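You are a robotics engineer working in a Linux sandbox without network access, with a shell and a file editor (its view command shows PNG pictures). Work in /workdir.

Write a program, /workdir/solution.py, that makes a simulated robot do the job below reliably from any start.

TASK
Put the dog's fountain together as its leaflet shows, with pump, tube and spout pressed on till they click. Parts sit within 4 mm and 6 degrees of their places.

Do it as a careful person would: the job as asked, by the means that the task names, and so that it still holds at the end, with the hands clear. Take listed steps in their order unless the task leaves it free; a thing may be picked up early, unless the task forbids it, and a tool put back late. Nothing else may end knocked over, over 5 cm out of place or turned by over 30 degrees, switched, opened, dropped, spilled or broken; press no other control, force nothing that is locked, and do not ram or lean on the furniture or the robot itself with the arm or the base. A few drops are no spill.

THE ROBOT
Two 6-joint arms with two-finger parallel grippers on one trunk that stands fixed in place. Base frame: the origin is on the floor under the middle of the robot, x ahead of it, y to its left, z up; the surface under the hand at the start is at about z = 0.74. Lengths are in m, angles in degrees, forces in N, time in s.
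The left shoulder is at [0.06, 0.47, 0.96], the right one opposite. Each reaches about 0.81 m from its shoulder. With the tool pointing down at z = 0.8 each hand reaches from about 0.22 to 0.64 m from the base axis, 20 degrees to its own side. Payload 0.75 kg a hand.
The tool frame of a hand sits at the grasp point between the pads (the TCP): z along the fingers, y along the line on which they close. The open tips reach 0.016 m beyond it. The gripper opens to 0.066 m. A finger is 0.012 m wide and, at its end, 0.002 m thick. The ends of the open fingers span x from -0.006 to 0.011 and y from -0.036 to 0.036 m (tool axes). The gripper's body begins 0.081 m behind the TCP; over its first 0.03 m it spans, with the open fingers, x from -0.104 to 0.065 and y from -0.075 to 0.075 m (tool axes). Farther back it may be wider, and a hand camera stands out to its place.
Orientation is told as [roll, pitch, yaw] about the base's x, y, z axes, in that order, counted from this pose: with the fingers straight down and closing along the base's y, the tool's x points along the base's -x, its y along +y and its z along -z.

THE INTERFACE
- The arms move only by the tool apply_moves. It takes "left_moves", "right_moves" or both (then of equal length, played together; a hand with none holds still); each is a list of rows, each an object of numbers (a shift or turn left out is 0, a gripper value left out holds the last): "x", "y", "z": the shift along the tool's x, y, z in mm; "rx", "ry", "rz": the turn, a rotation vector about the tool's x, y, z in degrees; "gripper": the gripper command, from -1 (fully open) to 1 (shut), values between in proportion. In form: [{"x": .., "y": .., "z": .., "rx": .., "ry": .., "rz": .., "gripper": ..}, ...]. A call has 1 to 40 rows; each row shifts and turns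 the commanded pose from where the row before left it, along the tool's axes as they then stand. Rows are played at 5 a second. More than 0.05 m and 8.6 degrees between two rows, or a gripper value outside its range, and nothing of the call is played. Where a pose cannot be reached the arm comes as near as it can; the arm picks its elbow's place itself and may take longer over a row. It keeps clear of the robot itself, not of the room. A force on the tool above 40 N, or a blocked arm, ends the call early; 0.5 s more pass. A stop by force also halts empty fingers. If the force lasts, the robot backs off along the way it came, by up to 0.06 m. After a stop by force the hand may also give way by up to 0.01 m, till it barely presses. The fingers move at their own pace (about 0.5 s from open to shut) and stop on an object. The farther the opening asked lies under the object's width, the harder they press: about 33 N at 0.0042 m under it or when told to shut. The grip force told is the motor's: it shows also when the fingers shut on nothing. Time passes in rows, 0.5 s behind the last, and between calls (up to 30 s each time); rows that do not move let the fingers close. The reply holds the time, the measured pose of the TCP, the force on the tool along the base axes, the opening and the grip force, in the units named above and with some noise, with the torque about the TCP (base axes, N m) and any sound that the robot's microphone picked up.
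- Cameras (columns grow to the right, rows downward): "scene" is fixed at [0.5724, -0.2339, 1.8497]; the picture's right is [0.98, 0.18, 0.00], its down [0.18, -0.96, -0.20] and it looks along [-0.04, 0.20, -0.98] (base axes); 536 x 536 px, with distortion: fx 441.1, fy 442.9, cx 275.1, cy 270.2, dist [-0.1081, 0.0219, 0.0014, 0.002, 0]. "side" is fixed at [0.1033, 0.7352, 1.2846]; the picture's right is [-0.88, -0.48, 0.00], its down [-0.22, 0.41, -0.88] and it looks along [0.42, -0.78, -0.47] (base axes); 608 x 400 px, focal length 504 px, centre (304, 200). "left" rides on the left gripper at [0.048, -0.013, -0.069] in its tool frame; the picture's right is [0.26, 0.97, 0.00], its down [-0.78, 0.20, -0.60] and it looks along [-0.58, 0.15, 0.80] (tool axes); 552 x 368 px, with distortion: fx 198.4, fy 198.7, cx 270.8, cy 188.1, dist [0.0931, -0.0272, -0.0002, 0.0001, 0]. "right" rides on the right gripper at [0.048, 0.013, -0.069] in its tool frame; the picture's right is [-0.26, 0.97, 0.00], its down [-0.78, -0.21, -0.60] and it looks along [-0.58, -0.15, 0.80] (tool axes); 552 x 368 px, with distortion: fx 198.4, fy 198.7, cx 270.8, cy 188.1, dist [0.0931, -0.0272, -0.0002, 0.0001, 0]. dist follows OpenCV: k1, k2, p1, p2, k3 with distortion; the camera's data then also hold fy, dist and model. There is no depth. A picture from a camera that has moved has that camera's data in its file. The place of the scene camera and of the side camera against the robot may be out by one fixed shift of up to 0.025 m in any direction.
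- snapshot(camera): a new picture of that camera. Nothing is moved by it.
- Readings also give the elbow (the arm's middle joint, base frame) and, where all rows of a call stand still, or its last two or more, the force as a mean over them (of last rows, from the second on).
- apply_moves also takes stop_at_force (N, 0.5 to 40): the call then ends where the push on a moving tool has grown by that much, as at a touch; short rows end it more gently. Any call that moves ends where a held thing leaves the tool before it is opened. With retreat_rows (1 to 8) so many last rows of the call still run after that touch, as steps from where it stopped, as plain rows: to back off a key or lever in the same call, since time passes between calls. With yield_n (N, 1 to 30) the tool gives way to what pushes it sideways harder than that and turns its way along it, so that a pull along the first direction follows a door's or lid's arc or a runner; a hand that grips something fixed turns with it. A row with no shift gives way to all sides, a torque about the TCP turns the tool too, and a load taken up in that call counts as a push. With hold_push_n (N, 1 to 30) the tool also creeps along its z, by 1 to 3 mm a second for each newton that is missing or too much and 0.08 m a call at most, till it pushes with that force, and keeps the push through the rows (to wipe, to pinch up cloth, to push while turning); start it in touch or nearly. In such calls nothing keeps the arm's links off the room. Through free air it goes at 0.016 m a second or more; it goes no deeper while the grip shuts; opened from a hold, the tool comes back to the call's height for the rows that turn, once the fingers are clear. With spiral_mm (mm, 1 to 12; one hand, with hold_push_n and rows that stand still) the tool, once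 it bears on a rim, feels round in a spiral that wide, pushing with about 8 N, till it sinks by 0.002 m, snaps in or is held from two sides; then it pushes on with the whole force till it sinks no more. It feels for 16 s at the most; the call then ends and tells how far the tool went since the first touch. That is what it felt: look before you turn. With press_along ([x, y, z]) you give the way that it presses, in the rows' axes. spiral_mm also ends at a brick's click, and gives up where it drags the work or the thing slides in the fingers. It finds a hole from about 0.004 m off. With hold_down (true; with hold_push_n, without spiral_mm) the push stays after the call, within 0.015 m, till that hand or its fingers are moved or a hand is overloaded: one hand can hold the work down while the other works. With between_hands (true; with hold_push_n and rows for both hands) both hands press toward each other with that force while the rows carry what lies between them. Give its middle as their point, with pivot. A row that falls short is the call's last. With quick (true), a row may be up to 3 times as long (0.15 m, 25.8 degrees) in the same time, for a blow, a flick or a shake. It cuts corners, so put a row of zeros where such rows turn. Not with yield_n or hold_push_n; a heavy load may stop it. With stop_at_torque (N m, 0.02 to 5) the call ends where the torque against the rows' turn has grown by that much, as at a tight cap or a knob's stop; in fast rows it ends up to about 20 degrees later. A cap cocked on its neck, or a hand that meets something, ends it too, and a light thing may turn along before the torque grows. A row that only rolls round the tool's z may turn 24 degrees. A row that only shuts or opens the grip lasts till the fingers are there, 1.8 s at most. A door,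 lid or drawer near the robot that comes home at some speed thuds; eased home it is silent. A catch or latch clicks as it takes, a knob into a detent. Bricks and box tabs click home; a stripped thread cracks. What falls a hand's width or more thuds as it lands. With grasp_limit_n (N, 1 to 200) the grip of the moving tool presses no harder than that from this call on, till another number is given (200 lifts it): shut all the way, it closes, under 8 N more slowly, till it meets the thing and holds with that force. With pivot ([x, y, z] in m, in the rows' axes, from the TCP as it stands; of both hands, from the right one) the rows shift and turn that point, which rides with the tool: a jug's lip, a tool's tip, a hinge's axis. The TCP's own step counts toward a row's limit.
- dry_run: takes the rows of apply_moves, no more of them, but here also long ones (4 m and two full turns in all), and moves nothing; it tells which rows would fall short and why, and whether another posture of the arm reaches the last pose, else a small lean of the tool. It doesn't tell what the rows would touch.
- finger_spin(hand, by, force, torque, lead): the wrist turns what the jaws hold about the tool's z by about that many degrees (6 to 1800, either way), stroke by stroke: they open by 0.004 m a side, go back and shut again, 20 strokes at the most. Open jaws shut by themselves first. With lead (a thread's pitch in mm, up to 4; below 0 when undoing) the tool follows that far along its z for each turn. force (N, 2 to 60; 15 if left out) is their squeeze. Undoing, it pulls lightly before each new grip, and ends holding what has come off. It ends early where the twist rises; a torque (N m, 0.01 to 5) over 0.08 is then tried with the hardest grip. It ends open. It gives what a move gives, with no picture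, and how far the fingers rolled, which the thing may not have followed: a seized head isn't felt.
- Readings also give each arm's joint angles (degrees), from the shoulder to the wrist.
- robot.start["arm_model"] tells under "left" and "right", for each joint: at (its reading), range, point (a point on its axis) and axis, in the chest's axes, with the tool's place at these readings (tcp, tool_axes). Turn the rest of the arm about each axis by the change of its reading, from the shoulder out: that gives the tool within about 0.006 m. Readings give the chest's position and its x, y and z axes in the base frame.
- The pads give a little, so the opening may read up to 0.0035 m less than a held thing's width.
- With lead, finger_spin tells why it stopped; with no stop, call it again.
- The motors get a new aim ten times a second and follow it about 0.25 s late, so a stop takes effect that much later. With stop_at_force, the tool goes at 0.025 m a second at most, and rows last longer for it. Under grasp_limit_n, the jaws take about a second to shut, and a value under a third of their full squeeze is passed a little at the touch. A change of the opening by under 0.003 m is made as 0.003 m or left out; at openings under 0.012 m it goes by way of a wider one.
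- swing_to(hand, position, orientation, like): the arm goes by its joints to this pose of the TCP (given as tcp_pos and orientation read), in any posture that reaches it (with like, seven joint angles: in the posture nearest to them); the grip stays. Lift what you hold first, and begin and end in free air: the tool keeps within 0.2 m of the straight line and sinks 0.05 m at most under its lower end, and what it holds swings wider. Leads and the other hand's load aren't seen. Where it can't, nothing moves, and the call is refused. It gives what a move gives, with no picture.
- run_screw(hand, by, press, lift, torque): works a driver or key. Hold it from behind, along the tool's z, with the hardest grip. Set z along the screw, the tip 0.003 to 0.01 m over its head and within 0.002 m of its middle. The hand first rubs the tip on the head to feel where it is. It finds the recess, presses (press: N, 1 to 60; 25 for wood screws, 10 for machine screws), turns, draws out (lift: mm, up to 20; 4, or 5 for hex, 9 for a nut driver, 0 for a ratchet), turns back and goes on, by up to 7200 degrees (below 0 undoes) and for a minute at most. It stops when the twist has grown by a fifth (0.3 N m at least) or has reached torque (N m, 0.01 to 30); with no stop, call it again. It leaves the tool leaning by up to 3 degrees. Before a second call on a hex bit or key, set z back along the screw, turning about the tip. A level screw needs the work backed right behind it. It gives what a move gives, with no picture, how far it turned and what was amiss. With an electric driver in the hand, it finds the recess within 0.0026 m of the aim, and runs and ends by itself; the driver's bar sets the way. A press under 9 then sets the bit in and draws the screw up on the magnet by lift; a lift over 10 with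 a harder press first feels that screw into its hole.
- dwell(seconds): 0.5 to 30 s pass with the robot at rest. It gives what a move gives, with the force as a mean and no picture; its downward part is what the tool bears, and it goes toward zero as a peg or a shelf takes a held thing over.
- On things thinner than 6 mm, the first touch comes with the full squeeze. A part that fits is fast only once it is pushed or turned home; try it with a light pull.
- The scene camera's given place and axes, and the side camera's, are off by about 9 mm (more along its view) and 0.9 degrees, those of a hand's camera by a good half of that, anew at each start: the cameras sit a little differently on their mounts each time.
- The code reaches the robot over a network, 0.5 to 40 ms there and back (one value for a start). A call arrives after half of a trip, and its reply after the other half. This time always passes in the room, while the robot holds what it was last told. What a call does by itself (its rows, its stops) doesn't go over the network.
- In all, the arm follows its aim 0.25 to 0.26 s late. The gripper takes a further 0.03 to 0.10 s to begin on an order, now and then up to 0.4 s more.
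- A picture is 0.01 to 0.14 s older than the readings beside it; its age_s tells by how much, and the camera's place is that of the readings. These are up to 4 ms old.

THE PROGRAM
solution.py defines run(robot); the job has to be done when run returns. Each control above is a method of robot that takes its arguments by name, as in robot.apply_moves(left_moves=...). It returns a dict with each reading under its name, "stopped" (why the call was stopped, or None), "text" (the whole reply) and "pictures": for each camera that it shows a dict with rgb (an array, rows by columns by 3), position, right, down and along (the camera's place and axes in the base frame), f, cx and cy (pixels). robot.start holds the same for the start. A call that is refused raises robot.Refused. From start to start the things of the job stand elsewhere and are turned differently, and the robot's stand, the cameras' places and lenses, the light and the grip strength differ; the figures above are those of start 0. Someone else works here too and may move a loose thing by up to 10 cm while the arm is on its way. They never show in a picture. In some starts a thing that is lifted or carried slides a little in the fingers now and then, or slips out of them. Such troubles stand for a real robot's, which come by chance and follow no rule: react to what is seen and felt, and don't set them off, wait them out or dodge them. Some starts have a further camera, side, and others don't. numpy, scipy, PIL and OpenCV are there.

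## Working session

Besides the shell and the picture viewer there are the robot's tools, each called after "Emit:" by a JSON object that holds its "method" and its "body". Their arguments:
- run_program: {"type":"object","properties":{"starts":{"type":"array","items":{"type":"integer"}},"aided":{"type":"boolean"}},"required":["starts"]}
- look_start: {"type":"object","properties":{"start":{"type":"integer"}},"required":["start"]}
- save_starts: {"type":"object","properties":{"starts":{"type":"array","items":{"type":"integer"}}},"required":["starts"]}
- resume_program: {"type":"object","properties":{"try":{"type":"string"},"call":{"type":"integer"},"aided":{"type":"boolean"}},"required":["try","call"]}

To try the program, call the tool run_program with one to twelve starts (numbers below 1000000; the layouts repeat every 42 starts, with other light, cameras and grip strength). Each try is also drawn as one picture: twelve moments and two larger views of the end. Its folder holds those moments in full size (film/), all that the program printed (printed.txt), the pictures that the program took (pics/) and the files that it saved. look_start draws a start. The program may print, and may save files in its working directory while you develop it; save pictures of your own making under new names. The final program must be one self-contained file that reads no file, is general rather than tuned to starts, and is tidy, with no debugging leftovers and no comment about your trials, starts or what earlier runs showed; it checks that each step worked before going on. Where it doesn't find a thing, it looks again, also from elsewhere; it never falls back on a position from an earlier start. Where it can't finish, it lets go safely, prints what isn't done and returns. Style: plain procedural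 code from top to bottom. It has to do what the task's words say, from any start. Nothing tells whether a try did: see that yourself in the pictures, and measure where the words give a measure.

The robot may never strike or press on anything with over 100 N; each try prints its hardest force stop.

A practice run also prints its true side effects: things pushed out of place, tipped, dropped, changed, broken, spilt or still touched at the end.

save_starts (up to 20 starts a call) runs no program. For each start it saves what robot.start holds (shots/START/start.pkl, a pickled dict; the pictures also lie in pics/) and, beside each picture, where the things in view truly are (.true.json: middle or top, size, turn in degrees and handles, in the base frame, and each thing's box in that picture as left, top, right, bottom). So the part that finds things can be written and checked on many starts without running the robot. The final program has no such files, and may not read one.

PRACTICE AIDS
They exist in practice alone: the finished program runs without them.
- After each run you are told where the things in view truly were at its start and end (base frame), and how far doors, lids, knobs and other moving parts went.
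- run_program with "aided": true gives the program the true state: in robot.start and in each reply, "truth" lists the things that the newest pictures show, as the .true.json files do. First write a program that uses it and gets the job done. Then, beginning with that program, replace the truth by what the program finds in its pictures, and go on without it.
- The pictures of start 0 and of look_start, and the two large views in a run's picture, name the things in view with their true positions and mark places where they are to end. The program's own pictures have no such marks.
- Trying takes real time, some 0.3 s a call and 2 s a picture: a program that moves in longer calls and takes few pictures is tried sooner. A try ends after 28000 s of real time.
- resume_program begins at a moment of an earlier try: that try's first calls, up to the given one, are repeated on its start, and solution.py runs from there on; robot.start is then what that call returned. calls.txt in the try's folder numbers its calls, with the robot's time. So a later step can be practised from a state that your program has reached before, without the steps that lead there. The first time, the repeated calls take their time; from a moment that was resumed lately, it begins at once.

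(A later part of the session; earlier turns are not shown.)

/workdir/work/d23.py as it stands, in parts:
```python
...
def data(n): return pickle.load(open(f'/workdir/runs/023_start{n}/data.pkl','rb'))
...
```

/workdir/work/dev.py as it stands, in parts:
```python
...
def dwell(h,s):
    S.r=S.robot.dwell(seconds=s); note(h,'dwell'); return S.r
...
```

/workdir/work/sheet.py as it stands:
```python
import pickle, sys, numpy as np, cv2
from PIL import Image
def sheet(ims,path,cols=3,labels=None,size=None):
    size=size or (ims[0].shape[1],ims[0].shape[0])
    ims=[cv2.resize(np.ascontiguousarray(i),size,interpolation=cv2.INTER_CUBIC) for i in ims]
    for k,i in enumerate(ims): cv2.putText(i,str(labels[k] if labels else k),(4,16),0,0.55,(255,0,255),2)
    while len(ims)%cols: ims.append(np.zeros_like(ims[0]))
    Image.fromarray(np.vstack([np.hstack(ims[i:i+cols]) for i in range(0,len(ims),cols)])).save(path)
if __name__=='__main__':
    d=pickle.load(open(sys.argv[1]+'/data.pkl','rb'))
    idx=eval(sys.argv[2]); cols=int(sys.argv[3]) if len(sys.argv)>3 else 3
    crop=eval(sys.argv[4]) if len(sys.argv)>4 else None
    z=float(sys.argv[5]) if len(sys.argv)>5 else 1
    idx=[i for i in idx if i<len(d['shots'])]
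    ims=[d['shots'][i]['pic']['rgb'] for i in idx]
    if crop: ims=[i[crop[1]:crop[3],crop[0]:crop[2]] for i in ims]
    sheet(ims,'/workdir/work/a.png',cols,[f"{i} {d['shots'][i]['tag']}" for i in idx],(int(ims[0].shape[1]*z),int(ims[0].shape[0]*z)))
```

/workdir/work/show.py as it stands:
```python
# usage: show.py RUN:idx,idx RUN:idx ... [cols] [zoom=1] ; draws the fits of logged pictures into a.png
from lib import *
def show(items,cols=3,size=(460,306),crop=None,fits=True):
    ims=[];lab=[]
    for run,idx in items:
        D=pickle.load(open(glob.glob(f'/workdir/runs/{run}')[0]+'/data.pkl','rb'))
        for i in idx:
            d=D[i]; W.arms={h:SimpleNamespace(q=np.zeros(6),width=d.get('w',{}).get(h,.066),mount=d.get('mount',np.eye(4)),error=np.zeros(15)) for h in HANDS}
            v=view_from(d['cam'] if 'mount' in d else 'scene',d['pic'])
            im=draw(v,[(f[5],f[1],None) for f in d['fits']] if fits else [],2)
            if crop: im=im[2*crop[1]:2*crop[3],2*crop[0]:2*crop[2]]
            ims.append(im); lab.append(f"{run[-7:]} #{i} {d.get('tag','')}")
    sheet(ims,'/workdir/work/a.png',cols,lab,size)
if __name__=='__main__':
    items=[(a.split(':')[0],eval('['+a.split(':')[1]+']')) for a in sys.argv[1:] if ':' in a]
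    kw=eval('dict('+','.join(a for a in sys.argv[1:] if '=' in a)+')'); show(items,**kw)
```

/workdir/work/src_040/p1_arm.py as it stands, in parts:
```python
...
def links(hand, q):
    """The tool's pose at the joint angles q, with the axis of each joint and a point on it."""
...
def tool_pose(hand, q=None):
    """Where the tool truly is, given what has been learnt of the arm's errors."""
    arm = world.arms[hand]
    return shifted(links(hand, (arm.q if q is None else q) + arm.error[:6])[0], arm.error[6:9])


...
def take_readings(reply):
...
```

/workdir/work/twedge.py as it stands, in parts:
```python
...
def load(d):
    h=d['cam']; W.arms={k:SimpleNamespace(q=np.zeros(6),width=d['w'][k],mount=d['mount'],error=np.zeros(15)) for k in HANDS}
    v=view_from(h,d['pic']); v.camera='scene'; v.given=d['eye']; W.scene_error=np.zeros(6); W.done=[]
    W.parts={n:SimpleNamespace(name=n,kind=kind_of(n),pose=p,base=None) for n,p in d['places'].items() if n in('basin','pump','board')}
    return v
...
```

Emit:
{"method": "run_program", "body": {"starts": [28,2,8,1,3,5], "aided": true}}

```text
start 28: the program ran to its end; ended at 591 s after 344 calls; force stops 0; side effects: none; picture: runs/041_start28/film.png
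truly, at the start (base frame, m): fountain basin middle [0.559, -0.016, 0.787], turned -3.0 degrees; foam ring middle [0.344, -0.281, 0.761], turned 35.0 degrees; filter tray middle [0.566, 0.3, 0.762], turned 96.0 degrees; carbon filter middle [0.377, 0.323, 0.757], turned -14.0 degrees; carbon filter middle [0.364, 0.14, 0.757], turned 163.0 degrees; drinking plate middle [0.593, -0.266, 0.762], turned 16.0 degrees; water pump middle [0.396, 0.061, 0.77], turned -40.0 degrees; riser tube middle [0.379, -0.132, 0.788], turned -90.0 degrees; spout cap middle [0.404, -0.191, 0.763], turned 54.0 degrees; beige work board middle [0.479, -0.046, 0.749], turned -90.0 degrees
truly, at the end (base frame, m): fountain basin middle [0.478, -0.056, 0.787], turned -23.0 degrees; foam ring middle [0.478, -0.055, 0.772], turned 39.0 degrees; filter tray middle [0.566, 0.3, 0.762], turned 96.0 degrees; carbon filter middle [0.377, 0.324, 0.757], turned -15.0 degrees; carbon filter middle [0.364, 0.141, 0.757], turned 163.0 degrees; drinking plate middle [0.593, -0.266, 0.762], turned 16.0 degrees; water pump middle [0.478, -0.056, 0.776], turned -21.0 degrees; riser tube middle [0.415, -0.084, 0.763], turned 83.0 degrees; spout cap middle [0.404, -0.191, 0.763], turned 54.0 degrees; folded blue shorts middle [0.462, 0.645, 0.764], turned -89.0 degrees; folded grey shorts middle [0.454, 0.642, 0.748], turned -91.0 degrees
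Trouble: dropped.
Trouble: the tube is not where it was.
Trouble: the tube is not where it was.
Trouble: the tube is not where it was.
Trouble: the tube is not where it was.
Trouble: the tube is not where it was.
Trouble: the tube is not where it was.
Trouble: the tube is not where it was.
Trouble: the tube is not where it was.
Trouble: the tube is not where it was.
Not fitted: tube, tray, first filter, second filter, plate, cap.

start 2: the program ran to its end; ended at 559 s after 417 calls; force stops 0; side effects: none; picture: runs/041_start2/film.png
truly, at the start (base frame, m): fountain basin middle [0.637, -0.204, 0.787], turned 109.0 degrees; foam ring middle [0.373, -0.387, 0.761], turned 24.0 degrees; filter tray middle [0.642, 0.173, 0.762], turned 29.0 degrees; carbon filter middle [0.545, 0.002, 0.757], turned -64.0 degrees; carbon filter middle [0.464, 0.141, 0.757], turned 141.0 degrees; drinking plate middle [0.611, -0.484, 0.762], turned 99.0 degrees; water pump middle [0.427, -0.033, 0.77], turned 149.0 degrees; riser tube middle [0.428, -0.231, 0.788], turned -95.0 degrees; spout cap middle [0.367, -0.21, 0.763], turned -107.0 degrees; beige work board middle [0.535, -0.155, 0.749], turned -95.0 degrees
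truly, at the end (base frame, m): fountain basin middle [0.585, -0.219, 0.787], turned 107.0 degrees; foam ring middle [0.586, -0.219, 0.772], turned 36.0 degrees; filter tray middle [0.586, -0.218, 0.808], turned -73.0 degrees; carbon filter middle [0.545, 0.002, 0.757], turned -64.0 degrees; carbon filter middle [0.464, 0.141, 0.757], turned 141.0 degrees; drinking plate middle [0.611, -0.484, 0.762], turned 99.0 degrees; water pump middle [0.585, -0.219, 0.776], turned 126.0 degrees; riser tube middle [0.585, -0.219, 0.824], turned -132.0 degrees; spout cap middle [0.367, -0.21, 0.763], turned -107.0 degrees; beige work board middle [0.535, -0.155, 0.749], turned -95.0 degrees; folded blue shorts middle [0.512, 0.595, 0.764], turned -89.0 degrees; folded grey shorts middle [0.504, 0.592, 0.748], turned -91.0 degrees; dog fountain leaflet middle [0.899, -0.135, 0.873], turned -91.0 degrees
Trouble: dropped.
Trouble: dropped.

start 8: the program ran to its end; ended at 1396 s after 598 calls; force stops 0; side effects: none; picture: runs/041_start8/film.png
truly, at the start (base frame, m): fountain basin middle [0.554, -0.013, 0.787], turned -10.0 degrees; foam ring middle [0.378, 0.075, 0.761], turned 28.0 degrees; filter tray middle [0.574, 0.325, 0.762], turned 76.0 degrees; carbon filter middle [0.357, 0.346, 0.757], turned -128.0 degrees; carbon filter middle [0.435, 0.195, 0.757], turned 71.0 degrees; drinking plate middle [0.531, -0.323, 0.762], turned 89.0 degrees; water pump middle [0.43, 0.342, 0.77], turned 1.0 degrees; riser tube middle [0.377, -0.097, 0.788], turned -89.0 degrees; spout cap middle [0.39, -0.168, 0.763], turned 136.0 degrees; beige work board middle [0.476, -0.01, 0.749], turned -89.0 degrees
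truly, at the end (base frame, m): fountain basin middle [0.366, 0.023, 0.787], turned -2.0 degrees; foam ring middle [0.367, 0.023, 0.772], turned 67.0 degrees; filter tray middle [0.522, 0.243, 0.771], turned 58.0 degrees; carbon filter middle [0.356, 0.346, 0.757], turned -128.0 degrees; carbon filter middle [0.434, 0.195, 0.757], turned 71.0 degrees; drinking plate middle [0.531, -0.323, 0.762], turned 89.0 degrees; water pump middle [0.366, 0.023, 0.776], turned 11.0 degrees; riser tube middle [0.366, 0.023, 0.824], turned 121.0 degrees; spout cap middle [0.39, -0.168, 0.763], turned 136.0 degrees; folded blue shorts middle [0.412, 0.745, 0.764], turned -89.0 degrees; folded grey shorts middle [0.404, 0.742, 0.748], turned -91.0 degrees; dog fountain leaflet middle [0.789, -0.061, 0.873], turned -91.0 degrees; beige work board middle [0.475, -0.01, 0.749], turned -89.0 degrees
truly, parts that move: laundry light switch turns from -7 (shut) to 7 (open) degrees: 7 at the start, 7 to 7 on the way, 7 at the end
Trouble: dropped.
Trouble: the tube is not where it was.
Trouble: dropped.
Trouble: the tray is not in sight.

start 1: the program ran to its end; ended at 1221 s after 663 calls; force stops 0; side effects: none; picture: runs/041_start1/film.png
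truly, at the start (base frame, m): fountain basin middle [0.551, 0.023, 0.787], turned -94.0 degrees; foam ring middle [0.535, -0.191, 0.761], turned 159.0 degrees; filter tray middle [0.555, 0.233, 0.762], turned -13.0 degrees; carbon filter middle [0.394, 0.32, 0.757], turned -143.0 degrees; carbon filter middle [0.393, 0.208, 0.757], turned 16.0 degrees; drinking plate middle [0.579, -0.374, 0.762], turned -62.0 degrees; water pump middle [0.376, 0.106, 0.77], turned -132.0 degrees; riser tube middle [0.38, -0.108, 0.788], turned -91.0 degrees; spout cap middle [0.357, -0.296, 0.763], turned 141.0 degrees; beige work board middle [0.481, -0.024, 0.749], turned -91.0 degrees
truly, at the end (base frame, m): fountain basin middle [0.357, 0.048, 0.787], turned -113.0 degrees; foam ring middle [0.357, 0.048, 0.772], turned -156.0 degrees; filter tray middle [0.358, 0.047, 0.808], turned -113.0 degrees; carbon filter middle [0.381, 0.098, 0.807], turned 173.0 degrees; carbon filter middle [0.336, -0.004, 0.807], turned 32.0 degrees; drinking plate middle [0.357, 0.048, 0.83], turned 67.0 degrees; water pump middle [0.357, 0.048, 0.776], turned -104.0 degrees; riser tube middle [0.357, 0.048, 0.824], turned -154.0 degrees; spout cap middle [0.357, -0.296, 0.763], turned 141.0 degrees; beige work board middle [0.481, -0.024, 0.749], turned -91.0 degrees
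Trouble: dropped.
Trouble: dropped.
Trouble: the plate is not in sight.

start 3: the program ran to its end; ended at 666 s after 572 calls; force stops 0; side effects: fountain pump on the floor; fountain riser on the floor; picture: runs/041_start3/film.png
truly, at the start (base frame, m): fountain basin middle [0.471, 0.09, 0.787], turned -176.0 degrees; foam ring middle [0.358, -0.219, 0.761], turned 164.0 degrees; filter tray middle [0.586, 0.273, 0.762], turned -175.0 degrees; carbon filter middle [0.413, 0.405, 0.757], turned -120.0 degrees; carbon filter middle [0.336, 0.241, 0.757], turned -88.0 degrees; drinking plate middle [0.566, -0.172, 0.762], turned 143.0 degrees; water pump middle [0.502, 0.396, 0.77], turned -150.0 degrees; riser tube middle [0.368, -0.012, 0.788], turned -89.0 degrees; spout cap middle [0.313, -0.097, 0.763], turned 52.0 degrees; beige work board middle [0.466, 0.075, 0.749], turned -89.0 degrees; folded blue shorts middle [0.462, 0.745, 0.764], turned -89.0 degrees; folded grey shorts middle [0.454, 0.742, 0.748], turned -91.0 degrees
truly, at the end (base frame, m): fountain basin middle [0.338, 0.096, 0.787], turned -174.0 degrees; foam ring middle [0.355, 0.071, 0.77], turned -61.0 degrees; filter tray middle [0.338, 0.095, 0.808], turned -174.0 degrees; carbon filter middle [0.283, 0.089, 0.807], turned -142.0 degrees; carbon filter middle [0.395, 0.1, 0.807], turned -92.0 degrees; drinking plate middle [0.338, 0.097, 0.83], turned -174.0 degrees; water pump middle [-0.239, -2.559, 0.02], turned 73.0 degrees; riser tube middle [-0.285, -2.545, 0.02], turned -107.0 degrees; spout cap middle [0.313, -0.097, 0.763], turned 52.0 degrees; beige work board middle [0.466, 0.075, 0.749], turned -89.0 degrees; folded blue shorts middle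 [0.462, 0.745, 0.764], turned -89.0 degrees; folded grey shorts middle [0.454, 0.742, 0.748], turned -91.0 degrees
Trouble: the pump is not where it was.
Trouble: dropped.
Trouble: dropped.

start 5: the program ran to its end; ended at 3299 s after 1207 calls; force stops 0; side effects: none; picture: runs/041_start5/film.png
truly, at the start (base frame, m): fountain basin middle [0.533, 0.062, 0.787], turned 10.0 degrees; foam ring middle [0.365, -0.211, 0.761], turned 69.0 degrees; filter tray middle [0.549, 0.272, 0.762], turned -155.0 degrees; carbon filter middle [0.348, 0.305, 0.757], turned -112.0 degrees; carbon filter middle [0.34, 0.163, 0.757], turned -122.0 degrees; drinking plate middle [0.547, -0.248, 0.762], turned 177.0 degrees; water pump middle [0.329, 0.401, 0.77], turned -76.0 degrees; riser tube middle [0.331, -0.092, 0.788], turned -89.0 degrees; spout cap middle [0.521, -0.105, 0.763], turned 155.0 degrees; beige work board middle [0.43, -0.005, 0.749], turned -89.0 degrees
truly, at the end (base frame, m): fountain basin middle [0.354, 0.033, 0.787], turned 14.0 degrees; foam ring middle [0.354, 0.032, 0.772], turned 90.0 degrees; filter tray middle [0.355, 0.032, 0.808], turned -166.0 degrees; carbon filter middle [0.3, 0.019, 0.807], turned -116.0 degrees; carbon filter middle [0.41, 0.045, 0.807], turned -109.0 degrees; drinking plate middle [0.407, -0.098, 0.794], turned -166.0 degrees; water pump middle [0.354, 0.033, 0.776], turned -106.0 degrees; riser tube middle [0.354, 0.033, 0.824], turned 155.0 degrees; spout cap middle [0.541, -0.105, 0.763], turned 164.0 degrees; folded blue shorts middle [0.412, 0.745, 0.764], turned -89.0 degrees; folded grey shorts middle [0.404, 0.742, 0.748], turned -91.0 degrees
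Trouble: the left arm stopped in row 7 (left hand): the held thing left the tool; the commanded pose is now the measured one.
Trouble: dropped.
Trouble: dropped.
Trouble: the plate is not in sight.
Trouble: the plate is not in sight.
Trouble: the plate is not in sight.
Trouble: there is no way to bring the plate to its seat.
Trouble: there is no way to bring the plate to its seat.
Trouble: the plate is not where it was.
Trouble: the plate is not in sight.
Trouble: the plate is not where it was.
Trouble: the plate is not where it was.
Not fitted: plate, cap.
```

```bash
cd /workdir/work && for s in 3 28; do echo == $s; sed -n '/DROP tube/,$p' ../runs/041_start$s/log.txt | cut -c1-170 | head -$((s==3?52:22)); done
```

```text
== 3
 250   >> DROP tube u=0.51 [419.3  44.4 855.7] [([423.0, 32.0, 794.0], 3)]
 250 >> Trouble: dropped.
 250 regroup [0.0, 65.5]
 253 advance tube t=310 cpu=22
 256   find tube scene NONE
 256   sweep tube
 259     find tube left 0.77 [421.3  42.4 755.9] t0 T[50.8 52.6] z6 t0
 262   look #44 l ok  ba tr pl ri pu ca tube:0.82/57/0[ 0.6 -0.4 -0.6] T[50.8 52.6] z6 t0
 262   pick_up left tube lean 15 at [421.9  41.9 755.8]
 266     look #45 l ok  ba ri pl pu ca tube:0.86/59/0[ 0.1 -0.6 -1.3] T[50.8 52.6] z6 t0
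 269     look #46 l ok  ba ri pl pu ca tube:0.86/64/0[ 0.2 -0.7 -1.6] T[50.8 52.6] z6 t0
 282     look #47 l ok  ba pl ri tube:0.80/36/1[ 0.3 -0.9 -1.4] pu ca | in[ 0.  -0.3 42.6] t1.2 T[48.9 53.7] z105 t1
 282   pick_up w=14.0
 282   insert left tube d=0.551
 286     look #48 l ok  basi:0.86/63/0[-0.1 -0.   0.3] tr pl ri tube:0.79/36/1[ 0.9 -0.4 -1.6] pu | in[ 0.  -0.3 42.5] t0.2 T[-1.   0.1] z94 t1 T[471.  90. 787.] t0
 289     look #49 l ok  ba tr ri pl tube:0.81/37/1[ 0.8 -0.4 -1.6] | in[ 0.  -0.3 42.6] t0.4 T[-1.   0.1] z53 t1
 291     settle True [ 0.  -0.4 -0.5] yaw -0.1 ang 0.4 T[-0.9  1.1] z49 t1
 295     sink [ 2.3 -2.1  9.8] F[-9.5  7.5  9.9]
 298     look #50 l ok  ba tr ri pl tube:0.72/33/2[-0.4  0.3  0.6] | in[ 0.  -0.3 44.1] t1.7 T[ 1.  -0.1] z51 t4
 300     settle True [-0.  -0.5 -0.2] yaw 0.0 ang 0.2 T[-1.9  2.1] z51 t2
 304     sink [ 2.2 -1.7  7.2] F[-6.3  6.  10.2]
 307     look #51 l ok  ba tr ri pl tube:0.70/32/5[-1.6  0.9  2.7] | in[ 0.  -0.3 45.6] t1.8 T[-1.   0.1] z54 t6
 309     settle True [ 0.2  0.1 -0.4] yaw -0.2 ang 0.3 T[ 0.9 -1.1] z52 t4
 313     sink [ 1.7 -2.1  8.4] F[-7.3  7.9 11.2]
 316     look #52 l ok  ba tr ri pl tube:0.65/30/8[-2.1  1.3  3.3] | in[-0.  -0.3 46.1] t1.2 T[-0.8  3.1] z59 t6
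 317     settle True [-0.3 -0.2  0.1] yaw 0.1 ang 0.3 T[1.1 1.9] z53 t5
 321     sink [ 2.  -2.1  7.5] F[-10.3   9.4  11.1]
 324     look #53 l ok  ba tr ri pl tube:0.66/32/20[-3.6  2.1  5.1] | in[-0.  -0.3 47.4] t2.2 T[ 1.  -0.1] z56 t10
 336     settle False [0.6 0.3 0. ] yaw 0.3 ang 0.3 T[-2.1 -0.9] z54 t7
 341     sink [ 2.3 -2.3 -1. ] F[-4.4  5.2  2.5]
 344       ** heard: snap
 344     press_home True [-1.3  1.  -4.7] F[-1.   0.2 14.3] cmd 15
 347 advance tray t=405 cpu=28
 350   shift_basin left [467.2  99.3] -> [337.2  99.3] r0
 355     look #55 l ok  basi:0.85/39/1[ 0.4 -0.1  0. ] pl ri pu tu T[471.  90. 787.] t0
 358     look #56 l ok  basi:0.81/22/0[ 0.5 -0.  -0. ] ri pl tu T[471.  90. 787.] t0
 367     ** heard: pop
 368     ** heard: thud, thud, thud, thud
 369     ** heard: thud
 373     look #57 l ok  basi:0.78/28/0[-0.4 -0.1  0.5] ca T[337.  96. 787.] t0
 373   shift_basin missed by [3.9 2. ]
 373 advance tray t=435 cpu=29
 380   look #59 l ok  basi:0.85/99/1[0.5 0.1 0.3] tr pl pu se ca T[337.  96. 787.] t0
 380   pick_up left tray lean -0 at [580.  283.9 749.1]
 385     look #60 l ok  tray:0.83/211/0[-0.1 -0.1 -0.6] T[585. 273. 762.] t0
 388     look #61 l ok  tray:0.80/191/1[-0.2 -0.3 -0.6] T[585. 273. 762.] t0
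 397     look #62 l ok  tray:0.70/137/0[-0.1  0.1  0.1] | in[-0.1  0.  18.6] t0.1 T[585. 271. 906.] t0
 397   pick_up w=29.3
 397   insert left tray d=0.457
 402     look #63 l ok  tray:0.77/152/0[-0.1  0.   0.1] pl se ca | in[-0.1 -0.  18.7] t0.3 T[ 0.8 -2.1] z117 t0 y0
 403     settle True [ 0.4 -0.2  0.6] yaw -0.2 ang 0.4 T[0. 0.] z117 t0 y0
 410     settle True [0.2 0.  0.9] yaw 0.1 ang 0.4 T[0. 0.] z80 t0 y0
== 28
 188   >> DROP tube u=0.79 [459.3 -73.4 857.3] [([414.0, -85.0, 763.0], 90)]
 188 >> Trouble: dropped.
 188 regroup [57.6, 0.0]
 191 advance tube t=239 cpu=17
 194   find tube scene NONE
 194   sweep tube
 197     find tube right NONE
 200     find tube right NONE
 203     find tube right NONE
 206     find tube right 0.58 [ 440.2 -103.3  754.3] t2 T[-47.1 -50.4] z3 t90
 209   look #38 r MISSING  ba pl ri ca tr pu fi T[-47.1 -50.4] z3 t90
 212   look #39 r MISSING  pl ba ri tr pu se T[-47.1 -50.4] z3 t90
 212   sweep tube
 215     find tube right NONE
 218     find tube right 0.65 [455.7 -92.1 764.2] t90 T[-47.1 -50.4] z3 t90
 221   look #42 r ok  ba ri tr pu fi tube:0.69/45/0[ 0.2  0.2 -0.9] se T[-47.1 -50.4] z3 t90
 221   pick_up right tube lean -50 at [455.9 -91.9 763.9]
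 226     look #43 r MISSING  ba pl ri ca pu T[-46.7 -51.3] z3 t90
 226 >> Trouble: the tube is not where it was.
 226 regroup [65.5, 28.1]
 229 advance tube t=331 cpu=66
 235   look #45 r ok  ba ri tr pu fi tube:0.67/44/1[-0.   0.4 -0.9] se T[-46.7 -51.3] z3 t90
```

```bash
cd /workdir/work && sed -n '358,372p' ../runs/041_start3/calls.txt | cut -c1-220; ls ../runs/041_start3/film; python3 - <<'E'
from lib import *
P=pickle.load(open('/workdir/runs/041_start3/plays.pkl','rb'))
vars(W).update(pickle.load(open('/workdir/runs/041_start3/ck_347.pkl','rb')))
for p in P:
    if 358<=p['n']<=372: T=tool_pose(p['h'],p['q1']); print(p['n'],p['h'],p['by'],p['up'],len(p['cs']),p['t0'],p['t1'],T[:3,3]*1000,T[:3,2]*100,T[:3,1]*100,p['F'])
E
python3 show.py 041_start3:54,55,56,57,58 cols=3 fits=False
```

```text
358 419.0 s snapshot
359 420.1 s apply_moves
360 421.1 s apply_moves
361 422.0 s apply_moves
362 423.0 s apply_moves
363 423.8 s apply_moves
364 424.8 s apply_moves
365 426.1 s apply_moves
366 429.3 s apply_moves
367 430.0 s apply_moves
368 430.8 s apply_moves
369 431.9 s apply_moves
370 432.8 s apply_moves
371 434.4 s apply_moves
372 435.4 s dwell
00_0s.png
01_36s.png
02_72s.png
03_101s.png
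04_141s.png
05_213s.png
06_290s.png
07_410s.png
08_467s.png
09_521s.png
10_606s.png
11_666s.png
358 left nudge sink 2 418.9 420.1 [365.4  89.2 841.1] [   0.    -0.3 -100. ] [99.7  8.1 -0. ] [-3.1  4.8  2.7]
359 left nudge sink 2 420.1 421.1 [364.8  89.9 834.2] [  -0.4    0.3 -100. ] [99.7  8.  -0.4] [-6.   7.6  1. ]
360 left nudge sink 2 421.1 422.0 [365.5  89.4 827.7] [  -0.7    0.4 -100. ] [99.7  7.8 -0.6] [-4.8  5.8  2.3]
361 left nudge sink 2 422.0 423.0 [365.   89.6 822.2] [  -0.9    0.9 -100. ] [99.7  7.8 -0.8] [-4.7  6.4  1.5]
362 left follow settle 1 423.0 423.8 [365.3  88.9 821.1] [   0.1   -0.4 -100. ] [99.7  8.1  0.1] [ 7.9 -9.1 -2.7]
364 left follow glide 4 424.8 426.1 [364.6  91.1 822.6] [   0.2    0.3 -100. ] [99.7  7.6  0.2] [  4.   -2.1 -10.5]
365 left follow glide 13 426.1 429.3 [241.4  97.2 823.3] [   0.3    1.2 -100. ] [99.5 10.1  0.4] [ 8.8 -9.7 -9.5]
366 left follow shift_basin 1 429.3 430.0 [234.5  88.8 830.2] [  -0.1    0.7 -100. ] [99.4 10.7 -0.1] [  1.4   7.  -11.1]
367 left follow shift_basin 1 430.0 430.8 [234.1  87.4 830.8] [   0.1    0.6 -100. ] [99.4 10.7  0.1] [ -0.7   8.1 -11.2]
368 left follow glide 3 430.8 431.9 [232.4  88.9 823.2] [  -0.6    1.2 -100. ] [99.4 10.9 -0.4] [-0.1 -0.2 10.7]
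370 left follow glide 5 432.8 434.4 [234.2  85.2 863.4] [   0.4   -0.  -100. ] [99.4 10.5  0.4] [ 0.3  1.7 -5.4]
```

View /workdir/work/a.png

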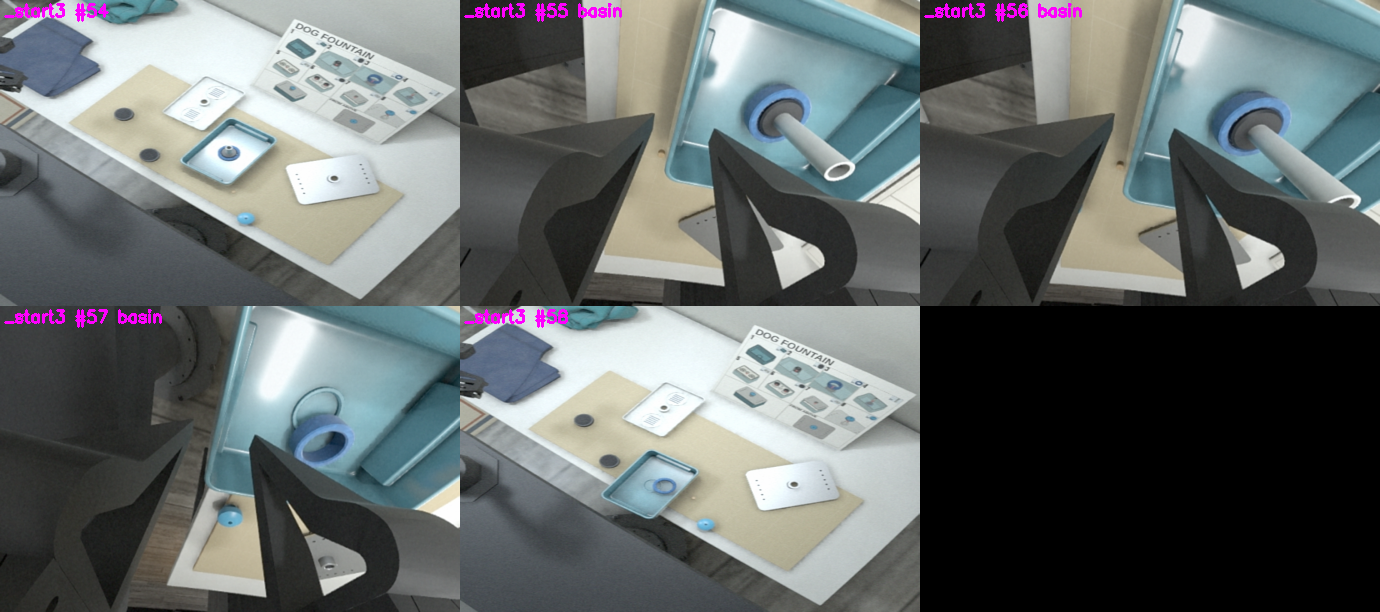

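```bash
cd /workdir/work && cat > hook.py <<'E'
def exp():
    P=pickle.load(open('/workdir/runs/041_start3/plays.pkl','rb')); take_readings(W.robot.start)
    def st(tag):
        print(tag,f't={S.t}',mm(links('left',W.arms['left'].q)[0][:3,3]),'w',W.arms['left'].width,[(t['name'].split()[-1],mm(t['centre']).tolist(),t['tilt'],t['foot_top_z']) for t in S.truth or [] if any(k in t['name'] for k in('basin','pump','ring','tube'))])
    for p in P:
        if 364<=p['n']<=368:
            W.arms['left'].command=p['c0']; G['play']('left',list(p['cs'])); W.robot.snapshot(camera='scene'); st(p['n'])
G['build']=exp
E
echo 041_start3/ck_347.pkl > resume.txt
```

```text
(no output)
```

Emit:
{"method": "resume_program", "body": {"try": "041_start3", "call": 364, "aided": true}}

```text
start 3: the program ran to its end; ended at 432 s after 10 calls; force stops 0; side effects: fountain basin is still touched; picture: runs/042_start3/film.png
truly, at the start (base frame, m): fountain basin middle [0.471, 0.09, 0.787], turned -176.0 degrees; foam ring middle [0.358, -0.219, 0.761], turned 164.0 degrees; filter tray middle [0.586, 0.273, 0.762], turned -175.0 degrees; carbon filter middle [0.413, 0.405, 0.757], turned -120.0 degrees; carbon filter middle [0.336, 0.241, 0.757], turned -88.0 degrees; drinking plate middle [0.566, -0.172, 0.762], turned 143.0 degrees; water pump middle [0.502, 0.396, 0.77], turned -150.0 degrees; riser tube middle [0.368, -0.012, 0.788], turned -89.0 degrees; spout cap middle [0.313, -0.097, 0.763], turned 52.0 degrees; beige work board middle [0.466, 0.075, 0.749], turned -89.0 degrees; folded blue shorts middle [0.462, 0.745, 0.764], turned -89.0 degrees; folded grey shorts middle [0.454, 0.742, 0.748], turned -91.0 degrees
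truly, at the end (base frame, m): fountain basin middle [0.339, 0.096, 0.787], turned -174.0 degrees; foam ring middle [0.338, 0.096, 0.772], turned -132.0 degrees; filter tray middle [0.585, 0.273, 0.762], turned -175.0 degrees; carbon filter middle [0.413, 0.405, 0.757], turned -120.0 degrees; carbon filter middle [0.336, 0.241, 0.757], turned -88.0 degrees; drinking plate middle [0.566, -0.172, 0.762], turned 143.0 degrees; water pump middle [0.339, 0.096, 0.776], turned 174.0 degrees; riser tube middle [0.339, 0.096, 0.824], turned -10.0 degrees; spout cap middle [0.313, -0.097, 0.763], turned 52.0 degrees; beige work board middle [0.466, 0.075, 0.749], turned -89.0 degrees
364 t=426.1 [365.2  78.9 825.2] w 0.005 [('basin', [470.0, 91.0, 788.0], 0, [0.75, 0.827]), ('ring', [469.0, 90.0, 773.0], 0, [0.761, 0.784]), ('pump', [470.0, 91.0, 777.0], 0, [0.757, 0.797]), ('tube', [470.0, 91.0, 825.0], 0, [0.787, 0.863])]
365 t=429.3 [240.3  86.6 825.1] w 0.005 [('basin', [347.0, 102.0, 788.0], 0, [0.75, 0.826]), ('ring', [346.0, 102.0, 772.0], 0, [0.761, 0.783]), ('pump', [347.0, 102.0, 776.0], 0, [0.756, 0.796]), ('tube', [347.0, 102.0, 824.0], 0, [0.786, 0.862])]
366 t=430.1 [234.9  79.5 829.8] w 0.005 [('basin', [340.0, 96.0, 790.0], 1, [0.75, 0.83]), ('ring', [339.0, 96.0, 775.0], 1, [0.763, 0.787]), ('pump', [340.0, 96.0, 779.0], 1, [0.758, 0.799]), ('tube', [341.0, 97.0, 827.0], 1, [0.789, 0.865])]
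367 t=430.9 [234.1  77.5 831.1] w 0.005 [('basin', [340.0, 96.0, 791.0], 2, [0.75, 0.831]), ('ring', [338.0, 95.0, 775.0], 2, [0.763, 0.787]), ('pump', [339.0, 95.0, 779.0], 2, [0.759, 0.8]), ('tube', [341.0, 96.0, 827.0], 2, [0.789, 0.866])]
368 t=432.1 [232.5  78.9 824.7] w 0.0047 [('basin', [339.0, 96.0, 787.0], 0, [0.75, 0.825]), ('ring', [338.0, 96.0, 772.0], 0, [0.761, 0.783]), ('pump', [339.0, 96.0, 776.0], 0, [0.756, 0.796]), ('tube', [339.0, 96.0, 824.0], 0, [0.786, 0.862])]
```

```bash
cd /workdir/work && cat > hook.py <<'E'
def exp():
    P=pickle.load(open('/workdir/runs/041_start3/plays.pkl','rb')); take_readings(W.robot.start); S.truth=W.robot.start.get('truth')
    def st(tag):
        print(tag,f't={S.t}',mm(links('left',W.arms['left'].q)[0][:3,3]),'w',W.arms['left'].width,[(t['name'].split()[-1],mm(t['centre']).tolist(),t['tilt']) for t in S.truth or [] if any(k in t['name'] for k in('basin','pump','ring','tube'))])
    st('start')
    for i in range(3):
        r=W.robot.dwell(seconds=.5); take_readings(r); st([l for l in r['text'].splitlines() if l.startswith('heard')])
G['build']=exp
E
```

```text
(no output)
```

Emit:
{"method": "resume_program", "body": {"try": "041_start3", "call": 366, "aided": true}}

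```text
start 3: the program ran to its end; ended at 432 s after 3 calls; force stops 0; side effects: fountain basin is still touched; picture: runs/043_start3/film.png
truly, at the start (base frame, m): fountain basin middle [0.471, 0.09, 0.787], turned -176.0 degrees; foam ring middle [0.358, -0.219, 0.761], turned 164.0 degrees; filter tray middle [0.586, 0.273, 0.762], turned -175.0 degrees; carbon filter middle [0.413, 0.405, 0.757], turned -120.0 degrees; carbon filter middle [0.336, 0.241, 0.757], turned -88.0 degrees; drinking plate middle [0.566, -0.172, 0.762], turned 143.0 degrees; water pump middle [0.502, 0.396, 0.77], turned -150.0 degrees; riser tube middle [0.368, -0.012, 0.788], turned -89.0 degrees; spout cap middle [0.313, -0.097, 0.763], turned 52.0 degrees; beige work board middle [0.466, 0.075, 0.749], turned -89.0 degrees; folded blue shorts middle [0.462, 0.745, 0.764], turned -89.0 degrees; folded grey shorts middle [0.454, 0.742, 0.748], turned -91.0 degrees
truly, at the end (base frame, m): fountain basin middle [0.345, 0.102, 0.788], turned -175.0 degrees; foam ring middle [0.347, 0.102, 0.786], turned -128.0 degrees; filter tray middle [0.585, 0.273, 0.762], turned -175.0 degrees; carbon filter middle [0.413, 0.405, 0.757], turned -120.0 degrees; carbon filter middle [0.336, 0.241, 0.757], turned -88.0 degrees; drinking plate middle [0.566, -0.172, 0.762], turned 143.0 degrees; water pump middle [0.345, 0.102, 0.777], turned 173.0 degrees; riser tube middle [0.345, 0.102, 0.825], turned -11.0 degrees; spout cap middle [0.313, -0.097, 0.763], turned 52.0 degrees; beige work board middle [0.466, 0.075, 0.749], turned -89.0 degrees
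start t=0 [240.2  86.7 825.4] w 0.005 [('basin', [347.0, 102.0, 788.0], 0), ('ring', [348.0, 101.0, 772.0], 0), ('pump', [347.0, 102.0, 776.0], 0), ('tube', [347.0, 102.0, 824.0], 0)]
[] t=430.3 [238.9  86.4 825.7] w 0.0047 [('basin', [345.0, 102.0, 788.0], 0), ('ring', [348.0, 102.0, 777.0], 0), ('pump', [345.0, 102.0, 777.0], 0), ('tube', [346.0, 102.0, 825.0], 0)]
[] t=431.3 [238.8  86.4 825.9] w 0.0047 [('basin', [345.0, 102.0, 788.0], 0), ('ring', [348.0, 102.0, 784.0], 0), ('pump', [345.0, 102.0, 777.0], 0), ('tube', [345.0, 102.0, 825.0], 0)]
[] t=432.4 [238.6  86.5 826. ] w 0.0047 [('basin', [345.0, 102.0, 788.0], 0), ('ring', [347.0, 102.0, 786.0], 16), ('pump', [345.0, 102.0, 777.0], 0), ('tube', [345.0, 102.0, 825.0], 0)]
```

```bash
cd /workdir/work && cat > hook.py <<'E'
def exp():
    P=pickle.load(open('/workdir/runs/041_start3/plays.pkl','rb')); take_readings(W.robot.start); S.truth=W.robot.start.get('truth')
    def st(tag):
        T={t['name'].split()[-1]:t for t in S.truth}; b=np.array(T['basin']['centre'])
        out(tag,f't={S.t}',mm(b),T['basin']['tilt'],T['basin']['yaw'],'ring',mm(np.array(T['ring']['centre'])-b),T['ring']['tilt'],T['ring']['yaw'],T['ring']['size'],'pump',mm(np.array(T['pump']['centre'])-b),T['pump']['yaw'])
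    st('start')
    p=[p for p in P if p['n']==364][0]; W.arms['left'].command=p['c0']; G['play']('left',list(p['cs'])); st('lift')
    p=[p for p in P if p['n']==365][0]; cs=list(p['cs'])
    for k in range(16):
        G['play']('left',cs if k%2==0 else cs[::-1]); st(k)
        if k%4==3: take_readings(W.robot.dwell(seconds=1.5)); st('rest')
G['build']=exp
E
python3 - <<'E'
import pickle
D=pickle.load(open('/workdir/runs/041_start3/data.pkl','rb'))
print([(i,t['yaw'],t['tilt']) for i,d in enumerate(D[:57]) for t in d['truth'] if 'ring' in t['name'] and i>30])
E
```

```text
[(31, -124.0, 36), (32, -124.0, 36), (33, -135.0, 18), (34, -135.0, 18), (35, -135.0, 0), (36, -135.0, 0), (37, -135.0, 0), (38, -135.0, 0), (39, -135.0, 0), (40, -135.0, 0), (41, -135.0, 0), (42, -135.0, 0), (43, -135.0, 0), (44, -135.0, 0), (45, -135.0, 0), (46, -135.0, 0), (47, -135.0, 0), (48, -135.0, 0), (49, -135.0, 0), (50, -135.0, 0), (51, -135.0, 0), (52, -135.0, 0), (53, -135.0, 0), (54, -135.0, 0), (55, -135.0, 0), (56, -135.0, 0)]
```

Emit:
{"method": "resume_program", "body": {"try": "041_start3", "call": 364, "aided": true}}

```text
start 3: the program ran to its end; ended at 485 s after 21 calls; force stops 0; side effects: fountain basin is still touched; picture: runs/044_start3/film.png
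truly, at the start (base frame, m): fountain basin middle [0.471, 0.09, 0.787], turned -176.0 degrees; foam ring middle [0.358, -0.219, 0.761], turned 164.0 degrees; filter tray middle [0.586, 0.273, 0.762], turned -175.0 degrees; carbon filter middle [0.413, 0.405, 0.757], turned -120.0 degrees; carbon filter middle [0.336, 0.241, 0.757], turned -88.0 degrees; drinking plate middle [0.566, -0.172, 0.762], turned 143.0 degrees; water pump middle [0.502, 0.396, 0.77], turned -150.0 degrees; riser tube middle [0.368, -0.012, 0.788], turned -89.0 degrees; spout cap middle [0.313, -0.097, 0.763], turned 52.0 degrees; beige work board middle [0.466, 0.075, 0.749], turned -89.0 degrees; folded blue shorts middle [0.462, 0.745, 0.764], turned -89.0 degrees; folded grey shorts middle [0.454, 0.742, 0.748], turned -91.0 degrees
truly, at the end (base frame, m): fountain basin middle [0.44, 0.082, 0.787], turned -176.0 degrees; foam ring middle [0.441, 0.081, 0.772], turned -144.0 degrees; filter tray middle [0.583, 0.273, 0.762], turned -175.0 degrees; carbon filter middle [0.411, 0.405, 0.757], turned -120.0 degrees; carbon filter middle [0.334, 0.241, 0.757], turned -88.0 degrees; drinking plate middle [0.564, -0.171, 0.762], turned 143.0 degrees; water pump middle [0.44, 0.082, 0.776], turned 172.0 degrees; riser tube middle [0.44, 0.082, 0.824], turned -12.0 degrees; spout cap middle [0.311, -0.096, 0.763], turned 53.0 degrees; beige work board middle [0.464, 0.075, 0.749], turned -89.0 degrees
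```

```bash
cd /workdir/runs && cat 044_start3/log.txt | cut -c1-170
```

```text
 347 start t=0 [471.  90. 787.] 0 -176.0 ring [ -1.  -1. -15.] 0 -135.0 [0.058, 0.055, 0.022] pump [  0.   0. -11.] 172.0
 348 lift t=426.1 [470.  91. 788.] 0 -177.0 ring [ -1.  -1. -15.] 0 -135.0 [0.058, 0.055, 0.022] pump [  0.   0. -11.] 171.0
 349 0 t=429.3 [347. 102. 788.] 0 -175.0 ring [  0.   0. -16.] 0 -138.0 [0.058, 0.055, 0.022] pump [  0.   0. -12.] 174.0
 350 1 t=432.4 [442.  89. 789.] 1 -176.0 ring [  0.   0. -15.] 1 -140.0 [0.058, 0.055, 0.022] pump [  0.   0. -11.] 172.0
 351 2 t=435.6 [349. 102. 787.] 0 -175.0 ring [  1.  -1. -15.] 0 -139.0 [0.058, 0.055, 0.022] pump [  0.   0. -11.] 173.0
 352 3 t=438.7 [442.  88. 788.] 0 -176.0 ring [  1.   0. -15.] 0 -140.0 [0.058, 0.055, 0.022] pump [  0.   0. -11.] 172.0
 353 rest t=440.8 [442.  88. 788.] 0 -176.0 ring [  1.   0. -15.] 0 -140.0 [0.058, 0.055, 0.022] pump [  0.   0. -11.] 172.0
 354 4 t=443.9 [351. 102. 787.] 0 -175.0 ring [  1.   0. -15.] 0 -140.0 [0.058, 0.055, 0.022] pump [  0.   0. -11.] 174.0
 355 5 t=447.1 [442.  87. 788.] 0 -176.0 ring [  1.   0. -15.] 0 -141.0 [0.058, 0.055, 0.022] pump [  0.   0. -11.] 172.0
 356 6 t=450.2 [352. 102. 787.] 0 -175.0 ring [  1.   0. -15.] 0 -141.0 [0.058, 0.055, 0.022] pump [  0.   0. -11.] 174.0
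 357 7 t=453.4 [442.  85. 788.] 0 -176.0 ring [  1.   0. -16.] 0 -143.0 [0.058, 0.055, 0.022] pump [  0.   0. -11.] 172.0
 358 rest t=455.4 [442.  85. 788.] 0 -176.0 ring [  1.   0. -15.] 0 -143.0 [0.058, 0.055, 0.022] pump [  0.   0. -11.] 172.0
 359 8 t=458.5 [353. 101. 787.] 0 -175.0 ring [  1.  -1. -15.] 0 -141.0 [0.058, 0.055, 0.022] pump [  0.   0. -11.] 174.0
 360 9 t=461.7 [443.  85. 788.] 0 -177.0 ring [  1.  -1. -16.] 0 -143.0 [0.058, 0.055, 0.022] pump [  0.   0. -12.] 172.0
 361 10 t=464.8 [354. 101. 787.] 0 -174.0 ring [  2.   0. -15.] 0 -141.0 [0.058, 0.055, 0.022] pump [  0.   0. -11.] 174.0
 362 11 t=468.0 [442.  85. 787.] 0 -176.0 ring [  1.  -1. -15.] 0 -143.0 [0.058, 0.055, 0.022] pump [  0.   0. -11.] 172.0
 363 rest t=470.0 [442.  85. 788.] 0 -176.0 ring [  1.  -1. -16.] 0 -143.0 [0.058, 0.055, 0.022] pump [  0.   0. -12.] 172.0
 364 12 t=473.1 [355. 100. 787.] 0 -174.0 ring [  1.   0. -15.] 0 -142.0 [0.058, 0.055, 0.022] pump [  0.   0. -11.] 174.0
 365 13 t=476.3 [441.  82. 787.] 0 -176.0 ring [  2.   0. -15.] 0 -144.0 [0.058, 0.055, 0.022] pump [  0.   0. -11.] 172.0
 366 14 t=479.4 [357. 100. 787.] 0 -174.0 ring [  1.  -1. -15.] 0 -142.0 [0.058, 0.055, 0.022] pump [  0.   0. -11.] 174.0
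 367 15 t=482.6 [440.  82. 787.] 0 -176.0 ring [  1.  -1. -15.] 0 -144.0 [0.058, 0.055, 0.022] pump [  0.   0. -11.] 172.0
 368 rest t=484.6 [440.  82. 787.] 0 -176.0 ring [  1.  -1. -15.] 0 -144.0 [0.058, 0.055, 0.022] pump [  0.   0. -11.] 172.0
 368 end t=485 real=161 cpu=1
```

```bash
cd /workdir/work && export OMP_NUM_THREADS=1 && for s in 8 1 5; do echo == $s; sed -n '/DROP \(tray\|plate\)/,$p' ../runs/041_start$s/log.txt | grep -v "NONE" | cut -c1-150 | head -9; done; python3 - <<'E'
import pickle
for s in (8,1,5):
    D=pickle.load(open(f'/workdir/runs/041_start{s}/data.pkl','rb')); k='tray' if s==8 else 'plate'
    L=[(i,d['cam'],t['centre'],t['tilt']) for i,d in enumerate(D) for t in d['truth'] if k in t['name'] and t['tilt']>3]
    print(s,L[0],L[-1])
E
```

```text
== 8
 462   >> DROP tray u=0.25 [523.8 255.6 895.2] [([522.0, 243.0, 771.0], 5)]
 462 >> Trouble: dropped.
 462 regroup [0.0, 33.9]
 465 advance tray t=689 cpu=126
 468   find tray scene 0.62 [523.5 259.3 750. ] t0 T[522. 243. 771.] t5
 471   look #88 l MISSING  tray:0.91/346/80[-0.3 -5.5  8.2] tray:0.91/347/72[-0.2 -5.5  8.2] ba T[522. 243. 771.] t5
 474   look #89 l MISSING  tray:0.84/299/47[ 1.2 -5.1  6.3] tray:0.83/297/35[ 1.3 -5.1  6.2] fi T[522. 243. 771.] t5
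 474   sweep tray
 483     find tray left 0.58 [467.7 161.5 750.1] t0
== 1
 523   >> DROP plate u=1.06 [350.1  49.5 881.6] [([354.0, 44.0, 864.0], 19)]
 523 >> Trouble: dropped.
 523 regroup [66.0, 0.0]
 526 advance plate t=655 cpu=45
 529   sweep plate
 575 >> Trouble: the plate is not in sight.
 575 regroup [66.0, 66.0]
 577 advance plate t=941 cpu=268
 580   sweep plate
== 5
 520   >> DROP plate u=0.87 [382.2 -15.6 892.4] [([407.0, -98.0, 794.0], 30)]
 520 >> Trouble: dropped.
 520 regroup [66.0, 0.0]
 523 advance plate t=664 cpu=85
 526   find cap scene 0.88 [ 543.3 -116.9  750. ] t0 T[ 541. -105.  763.] t0
 526   sweep plate
 529     find plate right 0.82 [352.1  92.5 747.8] t0
 533   look #88 l MISSING  tr ba fi se tu ca
 536   look #89 l MISSING  tr ba fi
8 (87, 'scene', [0.522, 0.243, 0.771], 5) (129, 'right', [0.522, 0.243, 0.771], 5)
1 (87, 'scene', [0.354, 0.044, 0.864], 19) (119, 'left', [0.353, 0.042, 0.936], 19)
5 (86, 'scene', [0.407, -0.098, 0.794], 30) (282, 'left', [0.407, -0.098, 0.794], 30)
```

```bash
cd /workdir/work && export OMP_NUM_THREADS=1 && python3 show.py 041_start8:88 041_start1:87,88 041_start5:86,87 041_start28:34,35,36,40 cols=3 "size=(440,293)" fits=False
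```

```text
(no output)
```

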